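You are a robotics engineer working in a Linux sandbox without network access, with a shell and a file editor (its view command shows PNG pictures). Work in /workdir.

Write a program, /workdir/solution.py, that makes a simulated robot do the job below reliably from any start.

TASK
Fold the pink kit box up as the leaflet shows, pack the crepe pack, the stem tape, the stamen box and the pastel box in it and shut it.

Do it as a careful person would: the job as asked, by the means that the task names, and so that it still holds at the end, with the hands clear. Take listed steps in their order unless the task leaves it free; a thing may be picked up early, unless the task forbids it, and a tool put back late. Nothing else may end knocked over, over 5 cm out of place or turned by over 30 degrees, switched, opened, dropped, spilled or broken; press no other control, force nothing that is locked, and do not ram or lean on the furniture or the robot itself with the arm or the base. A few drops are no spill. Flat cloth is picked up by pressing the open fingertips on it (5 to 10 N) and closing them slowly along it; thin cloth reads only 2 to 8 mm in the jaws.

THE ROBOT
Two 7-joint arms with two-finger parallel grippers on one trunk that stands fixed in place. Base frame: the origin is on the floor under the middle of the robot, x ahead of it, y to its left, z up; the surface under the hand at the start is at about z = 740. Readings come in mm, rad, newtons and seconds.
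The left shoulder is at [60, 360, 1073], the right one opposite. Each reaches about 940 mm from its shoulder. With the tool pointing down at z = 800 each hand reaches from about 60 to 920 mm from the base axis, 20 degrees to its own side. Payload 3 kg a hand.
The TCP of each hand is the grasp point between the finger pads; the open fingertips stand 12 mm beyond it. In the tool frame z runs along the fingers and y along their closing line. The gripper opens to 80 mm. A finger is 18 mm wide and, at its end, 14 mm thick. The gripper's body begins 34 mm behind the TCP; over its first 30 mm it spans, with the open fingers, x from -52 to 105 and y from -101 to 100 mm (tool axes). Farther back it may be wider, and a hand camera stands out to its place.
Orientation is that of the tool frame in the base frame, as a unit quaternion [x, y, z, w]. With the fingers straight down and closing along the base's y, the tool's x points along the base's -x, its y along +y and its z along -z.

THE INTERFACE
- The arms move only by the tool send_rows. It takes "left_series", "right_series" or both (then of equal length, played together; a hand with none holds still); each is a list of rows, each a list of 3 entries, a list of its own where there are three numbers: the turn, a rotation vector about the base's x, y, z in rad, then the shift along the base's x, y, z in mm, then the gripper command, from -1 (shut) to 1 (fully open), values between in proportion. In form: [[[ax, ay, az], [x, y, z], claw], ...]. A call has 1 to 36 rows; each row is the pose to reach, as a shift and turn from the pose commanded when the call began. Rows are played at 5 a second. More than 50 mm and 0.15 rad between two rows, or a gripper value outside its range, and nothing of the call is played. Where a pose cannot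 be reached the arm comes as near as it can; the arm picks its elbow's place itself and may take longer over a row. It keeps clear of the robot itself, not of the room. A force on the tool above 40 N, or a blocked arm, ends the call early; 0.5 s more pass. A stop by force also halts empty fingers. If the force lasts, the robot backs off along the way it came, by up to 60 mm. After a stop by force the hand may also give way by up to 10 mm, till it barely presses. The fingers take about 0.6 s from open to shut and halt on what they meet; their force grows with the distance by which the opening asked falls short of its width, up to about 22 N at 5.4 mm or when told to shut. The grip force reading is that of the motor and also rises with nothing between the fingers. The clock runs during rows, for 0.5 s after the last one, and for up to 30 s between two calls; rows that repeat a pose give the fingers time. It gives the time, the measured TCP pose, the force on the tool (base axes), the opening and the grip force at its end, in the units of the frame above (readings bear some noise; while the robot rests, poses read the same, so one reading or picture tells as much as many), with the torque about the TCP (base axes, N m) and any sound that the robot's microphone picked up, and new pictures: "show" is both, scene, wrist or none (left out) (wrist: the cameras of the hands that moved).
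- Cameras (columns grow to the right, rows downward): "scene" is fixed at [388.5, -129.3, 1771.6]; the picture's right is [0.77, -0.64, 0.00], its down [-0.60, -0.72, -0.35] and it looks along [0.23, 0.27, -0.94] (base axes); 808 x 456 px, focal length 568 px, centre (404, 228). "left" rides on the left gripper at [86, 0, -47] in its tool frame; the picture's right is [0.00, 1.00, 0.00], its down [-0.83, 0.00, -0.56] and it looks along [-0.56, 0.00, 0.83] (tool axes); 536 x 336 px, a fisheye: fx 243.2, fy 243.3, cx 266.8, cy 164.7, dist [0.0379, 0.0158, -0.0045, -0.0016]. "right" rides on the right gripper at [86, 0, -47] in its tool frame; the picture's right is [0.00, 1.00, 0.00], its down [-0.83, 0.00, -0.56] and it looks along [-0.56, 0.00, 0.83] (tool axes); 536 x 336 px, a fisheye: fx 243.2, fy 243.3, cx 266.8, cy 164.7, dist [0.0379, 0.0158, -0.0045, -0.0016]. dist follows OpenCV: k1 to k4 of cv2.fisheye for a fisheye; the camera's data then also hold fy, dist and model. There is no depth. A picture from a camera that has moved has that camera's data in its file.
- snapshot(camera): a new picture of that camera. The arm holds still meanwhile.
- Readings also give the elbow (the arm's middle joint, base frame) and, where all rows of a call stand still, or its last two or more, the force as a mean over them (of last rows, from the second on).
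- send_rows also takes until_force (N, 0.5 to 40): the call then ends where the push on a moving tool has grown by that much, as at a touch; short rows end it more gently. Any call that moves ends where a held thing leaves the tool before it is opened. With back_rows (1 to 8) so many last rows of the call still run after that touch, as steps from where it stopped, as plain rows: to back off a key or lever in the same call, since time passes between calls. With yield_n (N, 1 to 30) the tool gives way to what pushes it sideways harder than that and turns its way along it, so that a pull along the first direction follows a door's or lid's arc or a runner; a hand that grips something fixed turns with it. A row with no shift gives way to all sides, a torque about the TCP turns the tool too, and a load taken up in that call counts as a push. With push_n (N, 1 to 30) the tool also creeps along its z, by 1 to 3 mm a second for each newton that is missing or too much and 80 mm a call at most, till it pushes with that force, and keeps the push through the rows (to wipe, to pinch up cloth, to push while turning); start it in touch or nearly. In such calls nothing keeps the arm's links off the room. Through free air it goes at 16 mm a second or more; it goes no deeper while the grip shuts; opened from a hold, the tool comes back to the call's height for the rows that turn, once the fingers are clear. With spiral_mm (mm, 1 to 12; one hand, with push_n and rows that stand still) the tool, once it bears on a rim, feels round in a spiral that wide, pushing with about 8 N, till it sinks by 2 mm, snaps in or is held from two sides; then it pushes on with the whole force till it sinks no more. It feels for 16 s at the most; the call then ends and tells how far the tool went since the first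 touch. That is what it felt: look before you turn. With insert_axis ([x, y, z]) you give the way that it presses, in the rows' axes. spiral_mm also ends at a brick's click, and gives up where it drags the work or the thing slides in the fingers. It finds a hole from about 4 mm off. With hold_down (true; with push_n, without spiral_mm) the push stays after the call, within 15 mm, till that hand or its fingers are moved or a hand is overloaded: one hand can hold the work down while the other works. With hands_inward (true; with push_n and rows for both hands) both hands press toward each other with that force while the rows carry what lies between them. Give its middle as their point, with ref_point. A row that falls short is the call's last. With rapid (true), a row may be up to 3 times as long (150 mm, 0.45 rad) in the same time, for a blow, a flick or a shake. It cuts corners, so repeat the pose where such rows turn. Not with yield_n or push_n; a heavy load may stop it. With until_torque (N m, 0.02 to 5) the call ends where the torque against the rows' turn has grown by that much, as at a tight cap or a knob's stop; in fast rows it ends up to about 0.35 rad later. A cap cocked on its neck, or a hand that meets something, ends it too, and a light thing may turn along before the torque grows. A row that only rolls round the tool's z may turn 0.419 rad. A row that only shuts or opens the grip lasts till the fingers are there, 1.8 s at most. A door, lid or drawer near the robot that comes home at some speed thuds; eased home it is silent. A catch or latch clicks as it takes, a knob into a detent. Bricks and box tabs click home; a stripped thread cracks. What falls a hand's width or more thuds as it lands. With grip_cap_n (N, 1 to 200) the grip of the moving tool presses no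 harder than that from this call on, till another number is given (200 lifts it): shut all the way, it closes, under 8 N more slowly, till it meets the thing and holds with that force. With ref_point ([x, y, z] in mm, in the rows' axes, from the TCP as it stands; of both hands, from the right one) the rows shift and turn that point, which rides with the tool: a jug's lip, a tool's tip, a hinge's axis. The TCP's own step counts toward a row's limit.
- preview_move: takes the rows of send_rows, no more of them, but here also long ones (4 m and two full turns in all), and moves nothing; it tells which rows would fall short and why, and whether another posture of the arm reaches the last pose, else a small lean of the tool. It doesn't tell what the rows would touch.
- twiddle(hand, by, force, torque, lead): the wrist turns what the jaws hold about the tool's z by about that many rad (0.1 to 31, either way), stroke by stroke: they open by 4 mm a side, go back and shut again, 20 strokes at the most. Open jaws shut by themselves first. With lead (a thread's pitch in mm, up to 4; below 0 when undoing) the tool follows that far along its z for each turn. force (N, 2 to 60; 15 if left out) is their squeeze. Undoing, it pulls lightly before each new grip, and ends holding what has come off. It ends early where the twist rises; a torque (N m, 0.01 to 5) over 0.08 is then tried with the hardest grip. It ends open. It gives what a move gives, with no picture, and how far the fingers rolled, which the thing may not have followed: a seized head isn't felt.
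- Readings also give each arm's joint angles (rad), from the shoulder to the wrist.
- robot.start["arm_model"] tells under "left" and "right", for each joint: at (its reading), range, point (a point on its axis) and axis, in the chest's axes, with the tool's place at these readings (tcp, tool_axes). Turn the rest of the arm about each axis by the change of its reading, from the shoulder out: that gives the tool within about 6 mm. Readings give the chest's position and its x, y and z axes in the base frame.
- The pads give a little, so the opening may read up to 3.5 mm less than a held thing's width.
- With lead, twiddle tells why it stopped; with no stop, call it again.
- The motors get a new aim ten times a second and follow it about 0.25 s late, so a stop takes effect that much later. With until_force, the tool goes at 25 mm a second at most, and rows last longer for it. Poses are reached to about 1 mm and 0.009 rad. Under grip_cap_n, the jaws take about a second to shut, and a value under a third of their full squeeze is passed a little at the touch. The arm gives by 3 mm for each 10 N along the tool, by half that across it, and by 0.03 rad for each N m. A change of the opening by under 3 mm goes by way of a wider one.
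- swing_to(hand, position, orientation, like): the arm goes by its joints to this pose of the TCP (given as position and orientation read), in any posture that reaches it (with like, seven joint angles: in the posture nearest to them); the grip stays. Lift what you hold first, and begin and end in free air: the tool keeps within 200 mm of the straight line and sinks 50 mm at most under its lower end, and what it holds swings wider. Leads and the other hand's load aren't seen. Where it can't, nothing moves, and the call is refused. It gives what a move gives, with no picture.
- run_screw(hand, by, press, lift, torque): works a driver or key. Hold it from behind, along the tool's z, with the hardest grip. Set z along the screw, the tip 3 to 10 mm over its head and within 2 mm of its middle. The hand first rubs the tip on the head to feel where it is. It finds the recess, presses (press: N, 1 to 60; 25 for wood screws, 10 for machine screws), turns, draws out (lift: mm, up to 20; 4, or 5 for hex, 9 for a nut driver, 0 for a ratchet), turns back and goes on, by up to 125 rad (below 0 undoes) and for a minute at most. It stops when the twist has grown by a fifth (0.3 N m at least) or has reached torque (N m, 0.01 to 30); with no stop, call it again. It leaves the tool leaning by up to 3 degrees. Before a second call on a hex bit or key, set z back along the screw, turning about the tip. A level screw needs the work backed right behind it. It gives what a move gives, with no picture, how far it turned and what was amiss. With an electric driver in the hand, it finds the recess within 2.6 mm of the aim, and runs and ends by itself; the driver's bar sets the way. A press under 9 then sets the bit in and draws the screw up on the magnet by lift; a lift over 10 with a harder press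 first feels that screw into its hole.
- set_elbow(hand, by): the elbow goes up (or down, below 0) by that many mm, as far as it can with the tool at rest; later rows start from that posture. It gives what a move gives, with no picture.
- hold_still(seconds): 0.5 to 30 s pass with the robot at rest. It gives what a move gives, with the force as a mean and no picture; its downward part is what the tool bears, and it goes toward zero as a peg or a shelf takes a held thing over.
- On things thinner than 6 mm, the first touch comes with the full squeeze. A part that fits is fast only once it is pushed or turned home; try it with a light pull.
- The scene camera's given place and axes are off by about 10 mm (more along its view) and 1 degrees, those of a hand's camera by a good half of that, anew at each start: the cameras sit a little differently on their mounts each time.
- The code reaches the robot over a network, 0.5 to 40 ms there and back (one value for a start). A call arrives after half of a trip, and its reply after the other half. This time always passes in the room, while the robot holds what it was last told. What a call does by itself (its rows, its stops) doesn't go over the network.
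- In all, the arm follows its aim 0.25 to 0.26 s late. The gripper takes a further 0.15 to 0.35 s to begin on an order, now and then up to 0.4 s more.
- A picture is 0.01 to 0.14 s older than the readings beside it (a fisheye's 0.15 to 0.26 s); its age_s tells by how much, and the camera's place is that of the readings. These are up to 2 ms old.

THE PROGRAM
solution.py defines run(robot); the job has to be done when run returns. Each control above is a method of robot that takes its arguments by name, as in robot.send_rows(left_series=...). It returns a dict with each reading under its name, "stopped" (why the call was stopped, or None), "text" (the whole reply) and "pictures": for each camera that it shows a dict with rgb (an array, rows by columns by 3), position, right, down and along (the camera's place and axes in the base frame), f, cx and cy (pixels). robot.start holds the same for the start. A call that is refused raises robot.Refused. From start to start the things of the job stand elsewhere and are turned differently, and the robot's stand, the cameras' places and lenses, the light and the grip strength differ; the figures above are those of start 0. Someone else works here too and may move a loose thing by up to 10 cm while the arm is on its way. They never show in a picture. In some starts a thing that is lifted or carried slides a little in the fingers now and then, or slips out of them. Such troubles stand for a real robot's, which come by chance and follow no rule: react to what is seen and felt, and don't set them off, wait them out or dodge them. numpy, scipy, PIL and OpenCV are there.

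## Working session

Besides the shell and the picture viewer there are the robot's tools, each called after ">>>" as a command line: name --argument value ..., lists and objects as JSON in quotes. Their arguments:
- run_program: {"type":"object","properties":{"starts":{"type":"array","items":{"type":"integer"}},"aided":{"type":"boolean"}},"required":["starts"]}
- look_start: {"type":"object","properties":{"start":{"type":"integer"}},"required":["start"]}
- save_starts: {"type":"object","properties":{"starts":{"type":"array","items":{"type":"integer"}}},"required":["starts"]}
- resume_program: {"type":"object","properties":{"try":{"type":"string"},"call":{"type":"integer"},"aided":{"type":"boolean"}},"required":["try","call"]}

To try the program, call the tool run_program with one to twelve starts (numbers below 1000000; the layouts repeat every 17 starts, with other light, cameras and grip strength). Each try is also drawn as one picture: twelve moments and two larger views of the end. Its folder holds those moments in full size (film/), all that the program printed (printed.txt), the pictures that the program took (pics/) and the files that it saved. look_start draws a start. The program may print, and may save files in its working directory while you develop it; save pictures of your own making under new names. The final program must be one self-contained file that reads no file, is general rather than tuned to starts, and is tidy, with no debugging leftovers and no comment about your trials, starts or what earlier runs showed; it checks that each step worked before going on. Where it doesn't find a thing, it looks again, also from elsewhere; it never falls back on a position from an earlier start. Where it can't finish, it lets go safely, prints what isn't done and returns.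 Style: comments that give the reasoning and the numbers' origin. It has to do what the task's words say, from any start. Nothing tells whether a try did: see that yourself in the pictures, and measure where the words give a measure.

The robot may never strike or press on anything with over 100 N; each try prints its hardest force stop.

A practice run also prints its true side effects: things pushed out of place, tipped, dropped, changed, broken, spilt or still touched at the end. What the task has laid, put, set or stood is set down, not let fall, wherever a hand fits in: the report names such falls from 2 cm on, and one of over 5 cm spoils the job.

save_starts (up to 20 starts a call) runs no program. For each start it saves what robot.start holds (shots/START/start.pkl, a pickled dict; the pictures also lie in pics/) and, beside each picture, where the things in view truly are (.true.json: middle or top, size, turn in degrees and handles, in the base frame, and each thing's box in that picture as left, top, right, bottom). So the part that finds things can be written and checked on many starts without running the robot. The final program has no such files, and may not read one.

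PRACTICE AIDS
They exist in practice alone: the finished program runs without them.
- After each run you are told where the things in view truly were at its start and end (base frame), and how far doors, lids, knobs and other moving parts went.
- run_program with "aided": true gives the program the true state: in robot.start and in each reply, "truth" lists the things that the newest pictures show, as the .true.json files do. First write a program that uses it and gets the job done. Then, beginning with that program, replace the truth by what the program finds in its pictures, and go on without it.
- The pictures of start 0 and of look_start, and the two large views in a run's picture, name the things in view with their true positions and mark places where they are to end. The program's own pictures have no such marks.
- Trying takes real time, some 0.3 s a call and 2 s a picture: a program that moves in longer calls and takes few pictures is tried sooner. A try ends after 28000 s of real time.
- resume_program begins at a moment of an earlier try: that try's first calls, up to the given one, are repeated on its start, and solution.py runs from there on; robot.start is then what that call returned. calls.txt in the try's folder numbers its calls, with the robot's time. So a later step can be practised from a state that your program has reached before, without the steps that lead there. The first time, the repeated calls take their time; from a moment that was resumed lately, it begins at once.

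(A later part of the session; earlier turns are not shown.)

```bash
cd /workdir; cat m_job.py
```

```text
# ---------------------------------------------------------------- the job

ASIDE = {LEFT: ROOM.pose((430, 560, HIGH), down(120), 80), RIGHT: ROOM.pose((450, -200, HIGH), down(240), 80)}

# Places that the box is slid to. There both arms reach the creases that are next without their
# wrists meeting, between the robot's plate (x < 170) and the leaflet at the back (x > 780).
TRAY_PLACE, WING_PLACE, LID_PLACE = Frame(520, 250, 95), Frame(640, 200, 95), Frame(470, 170, 10)
TURNING_SPOT = vec(470, 300)
MIDDLE = (0, 69, 0)                  # of the flat blank, which sweeps a radius of 273 mm about it
WALLS = (91.5, 79)                   # from the floor's middle
PARKING = (430, -330), (720, -85)    # beside that sweep, where the right hand reaches any grasp
MISFIT = 0.04                        # an outline that is about 5 mm off covers this share of table

# Tool axes: the lower edge of the hand's body, and its camera.
HAND_OUTLINE = np.array([(x, y, -50) for x in (-30, 30) for y in range(-100, 101, 25)]
                        + [(x, y, -45) for x in (-52, 70, 105) for y in (-25, 25)])


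class Flap:
    """What stands out beyond a crease, and how it is worked with the box at `place`. The fingers,
    `gap` apart, bend it by `bend` with the hand leaning by `lean`. `holder` is the other hand's
    x and y on the card, its camera's bearing and its lean. Two creases that lie `2 * beyond`
    apart are bent as one."""

    def __init__(self, name, place, bend=0, lean=0, holder=None, gap=50, width=None, beyond=0):
        panel = PANELS[name]
        self.name, self.place, self.bend, self.lean, self.holder, self.gap = name, place, bend, lean, holder, gap
        self.out, self.width, self.thickness = panel.out, width or panel.width, 2 * beyond
        self.crease = panel.crease + beyond * rz(panel.out)[:, 0]
        self.camera_in = panel.out == -90   # the front faces the leaflet, so the camera turns away
        self.rest = min(90, 0.58 * bend)    # this card keeps that share of a bend held for 15 s

    def lean_at(self, angle):
        """The hand leans out as it comes in, which keeps the two wrists apart."""
        return self.lean * np.clip((angle - 30) / 60, 0, 1)


# Listed under the hand that folds them. A crease bends by 160 degrees at most.
SIDES = {LEFT: Flap("right side", TRAY_PLACE, 150, 25, (-59, 0, 180, 10)),
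         RIGHT: Flap("left side", TRAY_PLACE, 150, 25, (59, 0, 0, 10))}
INNER = Flap("wall top", TRAY_PLACE, 170, 0, (0, 115, 90, 15), gap=36, width=52, beyond=3.5)
FRONT = Flap("front wall", TRAY_PLACE, holder=INNER.holder, width=52.5)
# The lid has no catch. The right wing and the flap are folded short of a right angle, so that
# they spring against the walls and hold it by friction.
WINGS = {LEFT: Flap("right wing", WING_PLACE, 100, 20, (-55, 220, 180, 10), gap=36),
         RIGHT: Flap("left wing", WING_PLACE, 158, 20, (55, 220, 0, 10), gap=36)}
TUCK = Flap("flap", LID_PLACE, 138, 20, (0, 165, -90, 10))
LID = Flap("back wall", LID_PLACE)


class Job:
    def __init__(self, robot):
        self.robot, self.arms = robot, Arms(robot)
        self.items = [Item(*values) for values in ITEMS]   # those that are still to be packed
        self.state = dict.fromkeys([*PLACE, *PANELS, *MOUNT[LEFT], *MOUNT[RIGHT]], 0.0)
        self.table, self.chart = {}, None

    @property
    def box(self):
        return frame_of(self.state)

    def steps(self):
        """The work in the leaflet's order."""
        yield "find the blank and the items", self.find_things
        yield "make room for folding", self.make_room
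        for hand, side in SIDES.items():
            yield f"raise the {side.name}", partial(self.fold, hand, side)
        for hand, end in ((LEFT, 1), (RIGHT, -1), (LEFT, -1), (RIGHT, 1)):
            name = f"{OTHER[hand]} {'back' if end > 0 else 'front'} ear"
            yield f"fold the {name} in", partial(self.fold_ear, hand, end, name)
        yield "crease the inner wall", partial(self.fold, LEFT, INNER)
        yield "raise and lock the front wall", self.lock_front
        for hand, flap in (*WINGS.items(), (LEFT, TUCK)):
            yield f"raise the lid's {flap.name}", partial(self.fold, hand, flap)
        for item in self.items:
            yield f"pack the {item.name}", partial(self.pack, item)
        yield "shut the lid", self.shut

    def until(self, done, attempt, look, tries=6):
        """Repeats an attempt, each followed by a new look, till its result is there."""
        why = "the result is not seen"
        for _ in range(tries):
            if done():
                return
            try:
                attempt()
            except (Trouble, self.robot.Refused) as trouble:
                why = str(trouble)
                print(f"Looking again: {why}.")
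            self.let_go()
            look()
        if not done():
            raise Trouble(why)

    def let_go(self):
        """Opens shut fingers a little and lifts the hands straight up, one that holds down last."""
        arms = self.arms
        with suppress(Trouble):
            arms.together({hand: pose.opened(pose.gap or arms.measured(hand).gap + 8)
                           for hand, pose in arms.aim.items()}, rest=1)
        for hand in sorted(HANDS, key=lambda each: arms.force(each)[2]):
            with suppress(Trouble):
                arms.move(hand, arms.aim[hand].raised(LOW), step=20)

    # ---- looking

    def views(self, *hands):
        self.arms.wait(0.5)   # a picture is up to 0.26 s older than the camera's reported place
        pictures = {hand: self.robot.snapshot(camera=hand)["pictures"][hand] for hand in hands}
        return [View(hand, picture, self.table.setdefault(hand, table_chroma(picture["rgb"])))
                for hand, picture in pictures.items()]

    def view_over(self, hand, place, height, camera):
        """A view about `place`, from within the arm's reach and well short of the leaflet."""
        x, y = within_reach(hand, place, 400, 700)
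        pose = ROOM.pose((min(x, 620), y, height), down(camera, -15), 80)
        self.arms.travel({hand: pose, OTHER[hand]: ASIDE[OTHER[hand]]})
        return self.views(hand)[0]

    def overview(self, place):
        """Both hands look down on a place from either side, as near to it as both reach."""
        x, y = np.clip(place[:2], (420, 0), (600, 300))
        poses = {hand: ROOM.pose((x, y + 110 * side, HIGH), down(90 * side, 5), 80) for hand, side in SIDE_OF.items()}
        self.arms.travel(poses, HIGH if self.state["back wall"] > 15 else LOW)
        self.arms.straighten()
        return self.views(*HANDS)

    def look(self, *watched):
        """Takes the box's place and angles from new pictures; searches for it where they disagree."""
        for elsewhere in (0, 0, -80, 80):
            views = self.overview(self.box.world(MIDDLE) + elsewhere)
            state = track(views, self.state, watched)
            if misfit(views, state) < MISFIT:
                self.state = state
                return
            self.state = search(views, self.state, (0, -45, 45))
        raise Trouble("the box is not seen in the shape that it should have")

    def has_moved(self, views):
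        """True for a shift by more than the 8 mm that the fingers' approaches leave free."""
        state = track(views, self.state)
        return misfit(views, state) > MISFIT or norm(frame_of(state).world(MIDDLE) - self.box.world(MIDDLE)) > 8

    def hover(self, poses):
        """Goes to above the poses, and checks with the first hand's camera that the box is still there."""
        self.arms.travel({hand: pose.raised(LOW) for hand, pose in poses.items()})
        if self.has_moved(self.views(next(iter(poses)))):
            raise Trouble("the box has moved")

    def calibrate(self):
        """The flat blank is a known pattern: views of it from two heights and three sides give
        each camera's mount error. False where they do not fit together."""
        for hand, cameras in ((LEFT, (200, 110, 20)), (RIGHT, (180, 270, 360))):
            views = [self.view_over(hand, self.box.world(MIDDLE), HIGH, cameras[0])]
            views += [self.view_over(hand, self.box.world((0, y, 0)) + 50 * rz(camera)[:, 0], 110, camera)
                      for y, camera in zip((-90, 69, 230), cameras)]
            doubt = {"x": 30, "y": 30, "yaw": 10, **dict(zip(MOUNT[hand], MOUNT_ERROR))}
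            state = fit(views, self.state, doubt, (20, 10, 5, 3))
            if misfit(views, state) > MISFIT / 4:
                return False
            self.state = state
        return True

    def find_things(self):
        for place in ((520, 200), (600, 300), (450, 50), (520, 200)):
            views = self.overview(place)
            self.state = search(views, self.state, range(-135, 225, 45))
            if misfit(views, self.state) < 4 * MISFIT and self.calibrate():
                self.survey()
                return
        raise Trouble("no flat pink blank is seen")

    def survey(self):
        """The right hand looks into the box and over its half of the table for the items,
        and from three more places if one is missing."""
        views = []
        for stops in ([(self.box.origin, 270), (vec(620, -100), 0), (vec(540, -140), 270)],
                      [(vec(620, 150), 0), (vec(400, 0), 180), (vec(620, -350), 270)]):
            views += [self.view_over(RIGHT, place, HIGH, camera) for place, camera in stops]
            self.arms.straighten()
            if self.has_moved(views[:1]):
                self.look()
            self.chart = Chart(views, self.state)
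            for item in self.items:
                item.frame = item.find(views, self.state, self.chart.top)
            if all(item.frame for item in self.items):
                return
        raise Trouble("not seen: " + ", ".join(item.name for item in self.items if not item.frame))

    # ---- room for the work

    def make_room(self):
        def clear(item):   # of the blank's sweep and of the fingers beside it
            return norm(item.frame.world(item.corners)[:, :2] - TURNING_SPOT, axis=1).min() > 320
        for item in self.items:
            self.until(partial(clear, item), partial(self.shift, item, False), self.survey)
        self.look()
        self.slide_blank(TURNING_SPOT, None, 30)
        self.slide_blank(TURNING_SPOT, TRAY_PLACE.yaw, 30)
        self.bring_to(TRAY_PLACE)
        self.calibrate()   # here both hands get right over the blank, which refines their mounts

    def lies_at(self, place, slack):
        """4 mm count as a degree, as they do at the lid's end."""
        return norm(place.origin - self.box.origin) < slack and abs(wrap(place.yaw - self.box.yaw)) < slack / 4

    def bring_to(self, place):
        if self.lies_at(place, 26):
            return
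        if self.state["right side"] > 70:
            self.slide_box(place)
        else:
            self.slide_blank(place.world(MIDDLE)[:2], place.yaw, 12)

    def slide_blank(self, middle, yaw, slack):
        def missing():
            return middle - self.box.world(MIDDLE)[:2], 0 if yaw is None else wrap(yaw - self.box.yaw)

        def there():
            shift, spin = missing()
            return norm(shift) < slack and abs(spin) < slack / 3

        def attempt():
            # The card follows three quarters of the fingers' way, and turns 54 mm from its middle.
            shift, spin = missing()
            spin = np.clip(spin / 0.75, -40, 40)
            shift = shift / 0.75 + self.box.axes[:2, 0] * 54 * np.radians(spin)
            self.stroke(shift * 110 / max(110, norm(shift)), spin)
        self.until(there, attempt, self.look, tries=14)

    def stroke(self, shift, spin):
        """Both hands press on the flat blank with about 10 N, and slide and turn it. However it
        lies, there is card 118 mm round the point between them."""
        centre = within_reach(RIGHT, self.box.world((0, 15, 0)), 0, 860)

        def pad(hand, t, height=CARD / 2):
            frame = Frame(*centre + shift * t, 5 + spin * (t - 0.5))
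            return frame.pose((0, 118 * SIDE_OF[hand], height), down(100 * SIDE_OF[hand], 15), 40)
        self.arms.travel({hand: pad(hand, 0, 12) for hand in HANDS})
        self.arms.together({hand: pad(hand, 0) for hand in HANDS}, step=2, rest=1)
        self.arms.together({hand: [pad(hand, t) for t in np.linspace(0.2, 1, 5)] for hand in HANDS}, step=4, rest=1)

    def slide_box(self, goal):
        """The left hand takes the right wall and slides the box over the table."""
        def attempt():
            start = self.box
            shift, spin = goal.origin - start.origin, wrap(goal.yaw - start.yaw)
            grips = [Frame(*(start.origin + shift * t)[:2], start.yaw + spin * t).pose((91.5, 10, 28), down(90), 40)
                     for t in np.linspace(0, 1, 6)]
            self.hover({LEFT: grips[0], RIGHT: ASIDE[RIGHT]})
            self.pinch({LEFT: grips[0]})
            self.arms.move(LEFT, [grip.opened(0).shifted((0, 0, 1)) for grip in grips], step=8, rest=2)
            self.state.update(zip(PLACE, (*goal.origin[:2], goal.yaw)))
        self.until(partial(self.lies_at, goal, 18), attempt, self.look)

    # ---- creases. An attempt enters the angles that it expects; the look after it measures them.

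    def hold(self, hand, pose):
        """Presses the box on the table with 22 N, whose friction stands a push of 10 N on an edge.
        The arm gives way at 2.7 N/mm along the tool and 4 across, so one correction sets the force."""
        arms = self.arms
        arms.move(hand, pose.shifted((0, 0, 10)), step=20)
        arms.move(hand, pose.shifted((0, 0, -5)), step=2, rest=3)
        wrong = arms.force(hand) - vec(0, 0, 22)
        arms.move(hand, arms.aim[hand].shifted(np.clip(wrong / vec(4, 4, 2.7), -6, 6)), step=2, rest=3)
        if arms.force(hand)[2] < 12:
            raise Trouble("the holding hand finds nothing to press on")

    def pinch(self, poses):
        """Comes down over standing panels with open fingers and shuts them on the card."""
        self.arms.together(poses, step=10)
        self.arms.together({hand: pose.opened(0) for hand, pose in poses.items()}, rest=3)
        if not all(0.8 < self.arms.measured(hand).gap < 3 * CARD for hand in poses):
            raise Trouble("the fingers do not hold the card")

    def flank(self, flap, reach, height, lean=0, swivel=0, roll=0, finger=0):
        """The pose with the flanks of both fingertips toward a flap, `reach` beyond its crease.
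        With `finger` (1 or -1) that holds for the outer corner of one fingertip."""
        frame = Frame(*self.box.world(flap.crease)[:2], self.box.yaw + flap.out)
        aside = finger * (flap.gap / 2 + 12)
        pose = frame.pose((reach, aside, height), down(swivel, lean, roll), flap.gap, (-FLANK, -aside, TIP))
        return Pose(pose.place, pose.axes @ rz(180 * flap.camera_in), pose.gap)

    def push_on(self, hand, flap):
        """The force on a hand, with x pointing out from the flap's crease."""
< truncated lines 288-355 >
...E_OF[hand]

        def grip(angle, gap=0):
            along, wall = vec(-side * sin(angle), end * cos(angle), 0), ry(4 * side)   # it rests at 86 degrees
            return self.box.pose(vec(side * 91.5, end * 78.2, 0) + wall @ (41 * along + vec(0, 0, 35)),
                                 wall @ down(bearing(-along), 8), gap)

        def attempt():
            self.bring_to(TRAY_PLACE)
            grips = {hand: grip(self.state[name], 44),
                     OTHER[hand]: self.box.pose((-side * 91.5, -end * 55, 33), down(end * 90, -10), 40)}
            self.hover(grips)
            self.pinch(grips)
            arms.move(hand, [grip(angle) for angle in np.linspace(self.state[name], 148, 11)], step=14, rest=3)
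            arms.wait(8)
            arms.move(hand, [grip(angle) for angle in np.linspace(148, 90, 5)], step=14, rest=3)
            arms.together({each: arms.aim[each].opened(30) for each in HANDS}, rest=1)
            self.state[name] = 85
        # The front and the back wall press the ears the rest of the way in.
        self.until(lambda: self.state[name] > 68, attempt, partial(self.look, name))

    # ---- the double front wall

    def straddle(self, height, roll, gap, outside=1):
        """The left hand over the front wall, with one fingertip at `height` and `outside` of its crease."""
        return self.box.pose((0, -81.5 - outside, height), rx(roll) @ down(0, -8), gap, (0, gap / 2, TIP))

    def stand_front_up(self):
        """The outer finger stays steep and rises more slowly than the wall's edge, or it would
        lift the box. Then the hand rolls, which brings the other finger over the inner wall."""
        self.arms.travel({LEFT: self.straddle(23, 20, 80, 55)}, height=100)
        way = ((23, 20, 43), (33, 18, 27), (37, 16, 14), (38, 16, 1), (39, 42, 1))
        self.arms.move(LEFT, [self.straddle(height, roll, 80, out) for height, roll, out in way], step=5, rest=3)
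        self.arms.wait(10)

    def roll_front_in(self):
        """The inner finger rolls the inner wall down over the ears, and squeezes it to the wall."""
        arms, clicks = self.arms, self.arms.clicks

        def squeeze(height, roll):
            return self.straddle(height, roll, arms.measured(LEFT).gap).opened(0)
        for gap in (60, 50, 42):
            arms.move(LEFT, self.straddle(39, 42, gap), rest=3)
        way = ((39, 28), (38, 18), (36, 9), (33, 0), (25, 0))
        arms.move(LEFT, [self.straddle(height, roll, 42) for height, roll in way], step=4, rest=1)
        for pose in (self.straddle(19, 0, 36), self.straddle(14, 0, 30), self.straddle(13, 0, 24).opened(0)):
            arms.move(LEFT, pose, step=2, rest=3)
        # The two tabs are 3 mm longer than there is room; rocking walks them to their slots.
        for height, roll in ((15, -6), (13, 6)) * 14:
            if arms.clicks >= clicks + 2:
                break
            arms.move(LEFT, squeeze(height, roll), step=4, rest=3)
        arms.move(LEFT, squeeze(15, 0), step=4, rest=1)

    def lock_front(self):
        """It is locked once the tabs have clicked and the wall stays up by itself."""
        arms, clicks = self.arms, self.arms.clicks

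        def attempt():
            self.take_up(LEFT, FRONT, 70)
            self.state.update({"front wall": 90, "wall top": 85, "inner wall": 95})
            self.stand_front_up()
            try:
                self.roll_front_in()
            finally:   # card that has not locked would wedge between the fingers
                arms.move(LEFT, arms.aim[LEFT].opened(80), rest=2)
        self.until(lambda: arms.clicks > clicks and self.state["front wall"] > 80,
                   attempt, partial(self.look, "front wall"))

    # ---- the items

    def beside_walls(self, place):
        """Whether the hand's body, 100 mm to each side, may stand over the folded box."""
        return self.state["front wall"] > 80 and norm(self.box.local(place)[:2]) < 200

    def crowding(self, pose):
        """The mm that a grasp lacks of 6 between the fingers and anything, and of 25 between
        the hand and large things. The box's walls count most, as they do not slide aside."""
        fingers = [(x, side * (pose.gap / 2 + y), 0) for x in (-12, 0, 12) for y in (4, 18) for side in (1, -1)]
        fingers, hand = (pose.place + points @ pose.axes.T for points in (np.array(fingers), HAND_OUTLINE))
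        lack = max(0, 6 - self.chart.room(fingers, 15)) + max(0, 25 - self.chart.room(hand, 75))
        if self.beside_walls(pose.place):
            lack += 3 * max(0, 8 - np.max(abs(self.box.local(fingers)[:, :2]) - WALLS, axis=1).min())
        return lack

    def grasps(self, item):
        """The grasps within reach, the clearest first, each with whether it fits into the box:
        across the item, and with only the lean that lifts the camera over the walls."""
        options, height = [], GRASP + CARD * self.beside_walls(item.frame.origin)
        for camera, lean, play in product(range(0, 360, 15 if item.round else 90), (-4, -20, 12), (24, 12)):
            span = item.length if camera % 180 else item.width
            pose = item.frame.pose((0, 0, height), down(camera, lean), min(80, span + play))
            # The wrist, 210 mm behind the TCP, reaches 300 to 785 mm from the shoulder, and its
            # last joint cannot turn the camera 30 to 60 degrees to the left of the arm.
            arm = (pose.place - 210 * pose.axes[:, 2])[:2] - SHOULDER[RIGHT]
            if span < 72 and 300 < norm(arm) < 785 and abs(wrap(bearing(pose.axes[:, 0]) - bearing(arm) - 45)) > 28:
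                cost = self.crowding(pose) + 8 * (span > item.width) + 8 * (lean != -4) + 2 * (play < 24)
                options.append((cost, pose, span == item.width and lean == -4))
        return [option[1:] for option in sorted(options, key=lambda option: option[0])]

    def holds(self):
        return self.arms.measured(RIGHT).gap > 12   # no item is under 16 mm, and the pads give 3.5

    def pick(self, item, pose):
        """Looks at the item from just above, corrects the grasp by what it sees, and takes it."""
        arms, aimed = self.arms, item.frame
        arms.travel({RIGHT: pose.shifted(-75 * pose.axes[:, 2]), LEFT: ASIDE[LEFT]}, HIGH)
        seen = item.find(self.views(RIGHT), self.state, disc(aimed.origin, item.length))
        twist = wrap(seen.yaw - aimed.yaw, 180) if seen and not item.round else 0
        if not seen or norm(seen.origin - aimed.origin) > 20 or abs(twist) > 12:
            raise Trouble(f"the {item.name} is not where it was seen")
        pose = Pose(seen.origin + rz(twist) @ (pose.place - aimed.origin), rz(twist) @ pose.axes, pose.gap)
        if arms.move(RIGHT, [pose.shifted(-30 * pose.axes[:, 2]), pose], step=10, until_force=6):
            raise Trouble(f"the fingers meet something beside the {item.name}")
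        arms.move(RIGHT, pose.opened(0), rest=3)
        if not self.holds():
            raise Trouble(f"the {item.name} is not between the fingers")

    def set_down(self, item, pose, height):
        """Carries the item at that height and lowers it till it bears. It may come to rest
        on another item, but not on a wall."""
        arms = self.arms
        arms.travel({RIGHT: pose.raised(height)}, height, step=25)
        if not self.holds():
            raise Trouble(f"the {item.name} has slipped out")
        arms.move(RIGHT, pose.shifted((0, 0, -1.5)), step=4, until_force=3)
        if arms.measured(RIGHT).place[2] > pose.place[2] + 20:
            raise Trouble(f"the {item.name} does not go down")

    def nudge(self, item, way, axes):
        """Draws an item along with shut fingertips, which press on its top with about 5 N."""
        arms = self.arms
        top = ROOM.pose((*item.frame.origin[:2] + 8 * way / norm(way), item.height - 2), axes, 0)
        arms.travel({RIGHT: top.raised(LOW), LEFT: ASIDE[LEFT]})
        if arms.move(RIGHT, top, step=3, until_force=3):
            pressed = arms.aim[RIGHT].shifted((0, 0, -2))
            arms.move(RIGHT, [pressed, pressed.shifted((*way, 0))], step=2, rest=1)

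    def shift(self, item, into_box):
        """Takes an item into the box, or else to a free spot where it can be grasped anew.
        One that no grasp reaches is only drawn nearer, with the hand stretched out."""
        grasps = self.grasps(item)
        if not grasps:
            arm = item.frame.origin[:2] - SHOULDER[RIGHT]
            self.nudge(item, -70 * arm / norm(arm), down(bearing(arm), -35))
            return
        pose, fits = grasps[0]
        self.pick(item, pose)
        parked = ROOM.pose((*self.chart.free_spot(*PARKING), GRASP), rz(270 - bearing(pose.axes[:, 0])) @ pose.axes, 0)
        x, y, camera = item.spot
        try:
            if into_box and fits:
                self.set_down(item, self.box.pose((x, y, CARD + GRASP), down(camera, -4), 0), LOW)
            else:   # 35 mm clear the other items
                self.set_down(item, parked, LOW if self.beside_walls(pose.place) else 35)
        except Trouble:
            if self.holds():
                self.set_down(item, parked, LOW)
            raise

    def pack(self, item):
        def inside():   # and out of the way of the wings and the flap
            corners = self.box.local(item.frame.world(item.corners))[:, :2]
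            return np.all((corners > (-86, -70)) & (corners < (86, 82)))

        def attempt():
            if np.all(abs(self.box.local(item.frame.origin)[:2]) < WALLS):   # by a wall no finger fits beside it
                inward = (self.box.origin - item.frame.origin)[:2]
                self.nudge(item, 20 * inward / norm(inward), down(self.box.yaw + 180, -4))
            else:
                self.bring_to(LID_PLACE)
                self.shift(item, True)
        self.until(inside, attempt, self.survey, tries=10)
        self.items.remove(item)

    # ---- the lid. The first 90 degrees of its angle stand the back wall up, the second 90 bring it down.

    def on_lid(self, angle, radius):
        """The left fingertips on the lid's outside, `radius` from its crease; the back wall is 51 mm high."""
        half = CARD / 2
        radius, height = (radius + 51, half) if angle <= 90 else (radius, half + 51)
        return self.flank(LID, radius * cos(angle) + half * sin(angle),
                          height + radius * sin(angle) - half * cos(angle), 27)

    def astride(self, angle, reach, depth=28):
        """One fingertip on the lid, the other by the right wing: `depth` below the lid and `reach`
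        from its middle. The hand leans back by 35 degrees, so that its body stays behind the lid."""
        on_lid, on_wing = (vec(0, 81.5, 52.5) + rx(angle) @ vec(x, 110, z) for x, z in ((50, -4), (reach, depth)))
        gap = norm(on_wing - on_lid)
        y = (on_wing - on_lid) / gap
        x = np.cross(y, -vec(0, sin(35), cos(35)))
        x /= norm(x)
        return self.box.pose((on_lid + on_wing) / 2, np.c_[x, y, np.cross(x, y)], gap)

    def lift_lid(self):
        """The right hand holds the front wall down. The left swings a flat lid up by its right wing
        till it stays high enough to get behind it, and then pushes it upright."""
        arms = self.arms

        def swing(angle, gap=0):
            wing = vec(0, 81.5, CARD / 2) + rx(angle) @ vec(86, 150 + 2 * (angle > 0), 27)
            return self.box.pose(wing, rx(angle) @ down(90, 22), gap)
        holder = self.box.pose((0, -79, 54), down(-90, 40), 80, (FLANK, 0, TIP))
        flat = self.state["back wall"] < 18
        if flat:
            self.hover({LEFT: swing(0, 76), RIGHT: holder})
        else:
            arms.travel({RIGHT: holder.raised(LOW)})
        self.hold(RIGHT, holder)
        self.state.update({"back wall": 90, "lid": 90, "right wing": 88, "left wing": 92, "flap": 88})
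        if flat:
            self.pinch({LEFT: swing(0, 76)})
            arms.move(LEFT, [swing(angle) for angle in np.linspace(8, 70, 6)], step=8, rest=3)
            arms.wait(10)
            arms.move(LEFT, [swing(55), swing(40)], step=8, rest=3)
            arms.move(LEFT, swing(40, 76), rest=1)
            arms.move(LEFT, swing(40, 76).shifted(-35 * swing(40).axes[:, 2]))
        # Wall and lid together are 204 mm long. The flanks push on their edge, then the tips on the lid.
        arms.travel({LEFT: self.flank(LID, 222, 62, 27)}, height=190)
        arc = [self.flank(LID, 204 * cos(a) - 9, 204 * sin(a) - 18, 27) for a in (25, 40, 55, 65)]
        arms.move(LEFT, arc + [self.on_lid(78, 125), self.on_lid(90, 120)], step=7, rest=3)

    def lower_lid(self):
        """The left wing finds its own way in; one finger guides the right one past its wall."""
        arms = self.arms
        arms.move(LEFT, [self.astride(100, 120, -4), self.astride(110, 116), self.astride(122, 116)], step=8, rest=3)
        for angle, reach in ((122, 100), (122, 85), (130, 85), (140, 85), (152, 85), (152, 105)):
            arms.move(LEFT, self.astride(angle, reach), step=4, rest=3)
        arms.move(LEFT, [self.astride(152, 105, -4), self.on_lid(152, 90)], step=8, rest=3)

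    def tuck_lid(self):
        """At 160 degrees the flap's edge is just over the front wall. The right hand bends it in
        behind the wall's 10 mm, and the left presses the lid home till the creases have set."""
        arms = self.arms

        def before_flap(reach, height=74):
            return self.box.pose((0, -81.5 - reach, height), down(-90, 40), 50, (-FLANK, 0, TIP))
        arms.move(RIGHT, [before_flap(-8), before_flap(10)], step=4, rest=2)
        arms.move(LEFT, self.on_lid(160, 88), step=4, rest=3)
        arms.move(RIGHT, before_flap(-13, 72), step=3, rest=3)
        if arms.move(LEFT, self.on_lid(167, 90), step=1.5, rest=3, until_force=15):
            raise Trouble("the flap does not go in")
        arms.move(RIGHT, before_flap(50, 80), step=8)
        arms.move(LEFT, self.on_lid(177, 90), step=2, rest=3, until_force=15)
        arms.wait(15)

    def shut(self):
        """The lid stays down by itself only with the wings and the flap inside."""
        def attempt():
            self.bring_to(LID_PLACE)
            self.lift_lid()
            self.lower_lid()
            self.tuck_lid()
        self.until(lambda: self.state["back wall"] + self.state["lid"] > 176,
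                   attempt, partial(self.look, "lid", "back wall", "lid"))


def run(robot):
    job = Job(robot)
    steps = list(job.steps())
    for index, (_, step) in enumerate(steps):
        try:
            step()
        except (Trouble, robot.Refused) as trouble:
            print(f"Stopped: {trouble}. Not done: {'; '.join(name for name, _ in steps[index:])}.")
            break
    else:
        print("The box is folded, packed and shut.")
    try:
        job.let_go()
        job.arms.travel(ASIDE, HIGH)
    except (Trouble, robot.Refused) as trouble:
        print(f"The hands could not go aside: {trouble}.")
```

```bash
cd /workdir; sed -n 286,358p m_job.py; cat m_vision.py
```

```text
    def push_on(self, hand, flap):
        """The force on a hand, with x pointing out from the flap's crease."""
        return self.arms.force(hand) @ rz(self.box.yaw + flap.out)

    def take_up(self, hand, flap, angle):
        """The other hand holds the box down, and this one pries the flap up if it lies flat."""
        self.bring_to(flap.place)
        x, y, camera, lean = flap.holder
        holder = self.box.pose((x, y, CARD), down(camera, lean), 80)
        self.hover({hand: self.flank(flap, flap.width + 12, 0), OTHER[hand]: holder})
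        self.hold(OTHER[hand], holder)
        if self.state[flap.name] < 15:
            self.pry(hand, flap, angle)

    def meet_edge(self, hand, flap):
        """One fingertip comes against the cut edge and pushes on it with 6 to 10 N. It hovers at
        under half the card's thickness, so that it does not drag. Gives its reach and height."""
        arms, corner, low = self.arms, partial(self.flank, flap, swivel=4, finger=1), 1.3
        arms.move(hand, corner(flap.width + 12, 9), step=20)
        arms.move(hand, corner(flap.width + 5, low + 1.5), step=1.5, rest=3)
        low -= np.clip(arms.measured(hand).place[2] - arms.aim[hand].place[2], -1.5, 1.5)
        arms.move(hand, corner(flap.width + 3.5, low), step=0.7, rest=1)
        reach = flap.width - 3.5
        for _ in range(4):
            arms.move(hand, corner(reach, low), step=0.7, rest=3)
            push = self.push_on(hand, flap) @ (1, 0, -0.4)   # less what is mere friction on the table
            if push > 6:
                return reach - 0.5, low
            reach -= (9.5 - push) / 3   # arm and card give way at 3 N/mm
        raise Trouble(f"the edge of the {flap.name} is not felt")

    def pry(self, hand, flap, angle):
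        """No finger fits under flat card. So one fingertip lifts its edge by friction. The other,
        which stays low, takes over with its tip well below the edge, and raises the flap."""
        arms, width, lift = self.arms, flap.width, 6.5
        reach, low = self.meet_edge(hand, flap)
        rolled = partial(self.flank, flap, reach, roll=np.degrees(lift / (flap.gap + 24)))
        arms.move(hand, rolled(low + lift, swivel=4, finger=1), step=1.5, rest=1)
        arms.move(hand, [rolled(low, swivel=swivel, finger=-1) for swivel in (0, -4)], step=3)
        arc = [self.flank(flap, (reach + 2.5) * cos(a), width * sin(a) - 7, flap.lean_at(a), -4 * (a < 25), finger=-1)
               for a in np.linspace(15, angle, 6)]
        arms.move(hand, arc, step=3, rest=3)
        if self.push_on(hand, flap)[0] < 1:   # a bent crease pushes back with 3 N or more
            raise Trouble(f"the {flap.name} does not come up")
        arms.move(hand, self.flank(flap, width + 8, width * sin(angle) - 4), step=8)

    def fold(self, hand, flap):
        """Bends a flap far past its angle and keeps it there, so that it springs back to it."""
        arms, width, radius, half = self.arms, flap.width, flap.width - 10, CARD / 2
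        # The flanks push on the flap's edge up to 60 degrees, then the tips on its face.
        way = [(width + 6, 7, 0), (width - 3, 7, 0)]
        way += [(width * cos(a) + half, width * sin(a) - 10, flap.lean_at(a)) for a in (40, 60)]
        way += [(radius * cos(a) + half * sin(a), half + radius * sin(a) - half * cos(a) + flap.thickness * a / 180,
                 flap.lean_at(a)) for a in np.linspace(75, flap.bend, 8)]

        def attempt():
            self.take_up(hand, flap, 50)
            path = [self.flank(flap, *point) for point in way]
            arms.move(hand, path, step=6, rest=3)
            arms.wait(15)
            arms.move(hand, path[:4:-1] + [self.flank(flap, width + 6, radius + 5, flap.lean)], step=8)
            self.state[flap.name] = flap.rest
            # Panels on its ends meet the table on the way and bend back a little.
            self.state.update({name: -5 for name, panel in PANELS.items() if panel.parent == flap.name})
        self.until(lambda: self.state[flap.name] > flap.rest - 12, attempt, partial(self.look, flap.name))

    def fold_ear(self, hand, end, name):
        """A push on an ear would tip its wall in. So it is pinched and twisted about its upright
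        crease, 41 mm from it, while the other hand holds the far wall."""
        arms, side = self.arms, SIDE_OF[hand]

        def grip(angle, gap=0):
            along, wall = vec(-side * sin(angle), end * cos(angle), 0), ry(4 * side)   # it rests at 86 degrees


# ---------------------------------------------------------------- the box and how it is seen

def mirrored(outline):
    return [(-x, y) for x, y in outline[::-1]]


def symmetric(*half):
    return list(half) + mirrored(half)


class Panel:
    """A stiff piece of the blank. `crease` is the middle of the line that it turns about,
    `out` the bearing from there to its free edge, `outline` runs anticlockwise."""

    def __init__(self, parent, crease, out, outline):
        self.parent, self.crease, self.out = parent, vec(*crease, CARD / 2), out
        self.width = max((vec(*corner, 0) - self.crease) @ rz(out)[:, 0] for corner in outline)
        points, normals = [], []   # every 5 mm along the outline
        for a, b in zip(outline, outline[1:] + outline[:1]):
            edge = vec(*b, 0) - vec(*a, 0)
            for t in np.linspace(0, 1, 1 + int(norm(edge) / 5), endpoint=False):
                points.append(vec(*a, 0) + t * edge)
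                normals.append(rz(bearing(edge) - 90)[:, 0] * (t > 0))   # a corner has none
        self.points, self.normals = np.array(points), np.array(normals)


# The blank's die line, about the middle of its floor: x to its right side, y to its lid.
CARD = 3.0   # thick
SIDE = [(91.5, -78.2), (142.7, -78.2), (142.7, 78.2), (91.5, 78.2)]
EAR = [(95, 78.2), (140.7, 78.2), (140.7, 117), (131.5, 137.2), (95, 137.2)]
FRONT_EAR = [(x, -y) for x, y in EAR[::-1]]
WING = [(87, 139.5), (98, 142.5), (109, 151), (120, 166), (130.3, 187), (130.3, 262.5), (87, 280)]
PANELS = {
    "floor": Panel(None, (0, 0), 0, symmetric((91.5, -81.5), (91.5, 81.5))),
    "right side": Panel("floor", (91.5, 0), 0, SIDE),
    "left side": Panel("floor", (-91.5, 0), 180, mirrored(SIDE)),
    "right back ear": Panel("right side", (118, 78.2), 90, EAR),
    "left back ear": Panel("left side", (-118, 78.2), 90, mirrored(EAR)),
    "right front ear": Panel("right side", (118, -78.2), -90, FRONT_EAR),
    "left front ear": Panel("left side", (-118, -78.2), -90, mirrored(FRONT_EAR)),
    "front wall": Panel("floor", (0, -81.5), -90, symmetric((93, -132.5), (93, -81.5))),
    "wall top": Panel("front wall", (0, -132.5), -90, symmetric((89, -139.3), (89, -132.5))),
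    "inner wall": Panel("wall top", (0, -139.3), -90,
                        symmetric((34, -188), (35, -191), (66, -191), (68, -188), (87, -188), (89, -139.3))),
    "back wall": Panel("floor", (0, 81.5), 90, symmetric((92, 81.5), (92, 132.4))),
    "lid": Panel("back wall", (0, 132.4), 90, symmetric((87, 132.4), (87, 286))),
    "right wing": Panel("lid", (87, 225), 0, WING),
    "left wing": Panel("lid", (-87, 225), 180, mirrored(WING)),
    "flap": Panel("lid", (0, 286), 90, symmetric((82, 286), (72, 328.5))),
}
ENDS = np.cumsum([len(panel.points) for panel in PANELS.values()])[:-1]   # of the panels in a list of all points

# A state is a dict with the box's place, each panel's angle and each camera's mount error.
PLACE = ("x", "y", "yaw")
MOUNT = {hand: [(hand, k) for k in range(6)] for hand in HANDS}
MOUNT_ERROR = (6, 6, 12, 0.7, 0.7, 0.7)   # as given for a hand's camera: shifts, then turns


def frame_of(state):
    return Frame(*(state[key] for key in PLACE))


def folded(state):
    """For each panel the turn and shift that take it from the flat blank into the room."""
    frame = frame_of(state)
    placed = {"floor": (frame.axes, frame.origin)}
    for name, panel in PANELS.items():
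        if panel.parent:
            axes, origin = placed[panel.parent]
            bend = rz(panel.out) @ ry(-state[name]) @ rz(-panel.out)
            placed[name] = axes @ bend, origin + axes @ (panel.crease - bend @ panel.crease)
    return placed


def sample(image, pixels):
    """The image's values at an array of pixel places; 0 outside of it."""
    flat = pixels.reshape(len(pixels), -1, 2).astype(np.float32)
    return cv2.remap(image, flat, None, cv2.INTER_LINEAR).reshape(pixels.shape[:-1])


def chroma(rgb):
    """log(red / green) + i log(blue / green): shade leaves it alone, a colour cast only shifts it."""
    logs = np.log(cv2.GaussianBlur(rgb.astype(np.float32), (0, 0), 0.8) + 8)
    return logs[..., 0] - logs[..., 1] + 1j * (logs[..., 2] - logs[..., 1])


def table_chroma(rgb):
    """The table is the least red of the large surfaces in a picture."""
    colours = chroma(rgb)[rgb[..., 1] > 60]
    colours = colours[abs(colours.real - np.percentile(colours.real, 8)) < 0.04]
    return np.median(colours.real) + 1j * np.median(colours.imag)


FINGER_ROW = 232   # the fingers fill much of a hand camera's picture from this row down


class View:
    """A picture of a hand's camera, with its colours taken relative to the table's."""

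    def __init__(self, hand, picture, table):
        self.hand, self.picture = hand, picture
        rgb = picture["rgb"].astype(np.float32)
        self.colour, self.lit = chroma(rgb) - table, rgb.max(axis=2) > 24
        self.lit[FINGER_ROW:] = False
        self.table = self.lit & (abs(self.colour) < 0.04)   # five times the grain
        self.pink = self.hued(19, 17, 0.18)
        self.redness = cv2.GaussianBlur(rgb[..., 0] - float(np.exp(table.real)) * rgb[..., 1], (0, 0), 0.6)
        self.votes = self.pink.astype(np.float32) - self.table

    def hued(self, hue, spread, strength):
        """The pixels whose chroma has that bearing from the table's, and at least that distance."""
        return self.lit & (abs(wrap(np.angle(self.colour, deg=True) - hue)) < spread) & (abs(self.colour) > strength)

    def camera(self, state):
        """Axes (rows) and place of the camera, corrected for its mount's error."""
        error = vec(*(state[key] for key in MOUNT[self.hand]))
        axes = np.array([self.picture[key] for key in ("right", "down", "along")])
        return turn(np.radians(error[3:])) @ axes, self.picture["position"] + error[:3] @ axes

    def project(self, state, points):
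        axes, place = self.camera(state)
        lens, rays = self.picture, (points - place) @ axes.T
        aside = np.hypot(rays[:, 0], rays[:, 1]) + 1e-9
        angle = np.arctan2(aside, rays[:, 2])
        # The lens polynomial holds only within the picture, which ends near 1.2 rad.
        scale = angle * np.polyval([*lens["dist"][::-1], 1], np.minimum(angle, 1.3) ** 2) / aside
        return rays[:, :2] * scale[:, None] * (lens["f"], lens["fy"]) + (lens["cx"], lens["cy"])

    def drawn(self, outlines):
        mask = np.zeros(self.lit.shape, np.uint8)
        for outline in outlines:
            cv2.fillPoly(mask, [np.round(outline * 8).astype(np.int32)], 1, shift=3)
        return mask

    def faces(self, state, placed):
        """For each panel the outline of the face that is turned to the camera."""
        eye = self.camera(state)[1]
        return {name: PANELS[name].points + (0, 0, CARD * ((eye - origin) @ axes[:, 2] > CARD / 2))
                for name, (axes, origin) in placed.items()}

    def pixels(self, state, placed, points):
        return self.project(state, np.vstack([points[name] @ axes.T + origin for name, (axes, origin) in placed.items()]))

    def silhouette(self, state, placed):
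        return self.drawn(np.split(self.pixels(state, placed, self.faces(state, placed)), ENDS))

    def edges(self, state, window):
        """Pairs the model's silhouette with the pink's boundary within `window` pixels across it."""
        placed = folded(state)
        faces = self.faces(state, placed)
        at = self.pixels(state, placed, faces)
        across = self.pixels(state, placed, {name: faces[name] + PANELS[name].normals for name in faces}) - at
        along = self.pixels(state, placed, {name: faces[name] + PANELS[name].normals @ rz(90) for name in faces}) - at
        normal = along[:, ::-1] * (1, -1) / (norm(along, axis=1)[:, None] + 1e-9)
        normal *= np.sign(np.sum(normal * across, axis=1))[:, None]

        def profile(image, start, steps):
            return sample(image, start[:, None] + np.asarray(steps)[:, None] * normal[:, None])
        mask = profile(self.drawn(np.split(at, ENDS)), at, (-4, -2, 2, 4, 6))
        # Of the steps from pink to not pink along each normal, the nearest is taken.
        steps = np.arange(-window - 1, window + 2)
        pink = profile(self.pink.astype(np.float32), at, steps) > 0.5
        drops = pink[:, :-1] & ~pink[:, 1:]
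        middle = steps[:-1] + 0.5
        found = at + middle[np.argmax(drops / (1 + abs(middle)), axis=1)][:, None] * normal
        # The edge lies at the centroid of the fall in redness, and bare table must follow it.
        fall = np.maximum(-np.diff(profile(self.redness, found, np.arange(-3.5, 3))), 0) ** 2 + 1e-6
        found += (fall @ np.arange(-3, 3) / fall.sum(axis=1))[:, None] * normal
        votes = profile(self.votes, found, (-4, -2, 4, 6, 8, 11))
        good = (np.all(mask == (1, 1, 0, 0, 0), axis=1) & drops.any(axis=1)
                & (votes[:, :2].min(axis=1) > 0.5) & (np.sum(votes[:, 2:] < -0.5, axis=1) >= 2))
        return {name: faces[name][keep] for name, keep in zip(faces, np.split(good, ENDS))}, found[good], normal[good]


def agreement(views, state):
    """Pink pixels less table pixels that the model covers."""
    placed = folded(state)
    return sum(float(np.vdot(view.silhouette(state, placed).astype(np.float32), view.votes)) for view in views)


def climb(score, state, steps, rounds):
    """Pattern search: steps in one key at a time while that helps, then halves the steps."""
    best = score(state)
    for scale in 0.5 ** np.arange(rounds):
        for _ in range(12):
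            before = best
            for key, step in steps.items():
                for trial in [{**state, key: state[key] + way * step * scale} for way in (1, -1)]:
                    value = score(trial)
                    if value > best:
                        state, best = trial, value
            if best == before:
                break
    return state


def fit(views, state, doubt, windows=(10, 5, 3)):
    """Fits the keys in `doubt` to the edges, each held to its present value with that
    standard deviation."""
    start, spread = vec(*(state[key] for key in doubt)), vec(*doubt.values())

    def at(change):
        return {**state, **dict(zip(doubt, start + change * spread))}

    def misses(change):
        trial = at(change)
        placed = folded(trial)
        return np.concatenate([np.sum((view.pixels(trial, placed, points) - found) * normal, axis=1)
                               for view, (points, found, normal) in zip(views, pairs)])
    change, unit = np.zeros(len(doubt)), np.eye(len(doubt))
    for window in np.repeat(windows, 2):
        pairs = [view.edges(at(change), window) for view in views]
        for _ in range(2):
            miss = misses(change)
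            slope = np.array([misses(change + 1e-3 * way) - miss for way in unit]) / 1e-3
            weight = 1 / (1 + (4 * miss / window) ** 2)   # one pixel of noise; strays count less
            stiffness = slope * weight @ slope.T + unit
            change = change - np.linalg.solve(stiffness, slope @ (weight * miss) + change)
    return at(change)
```

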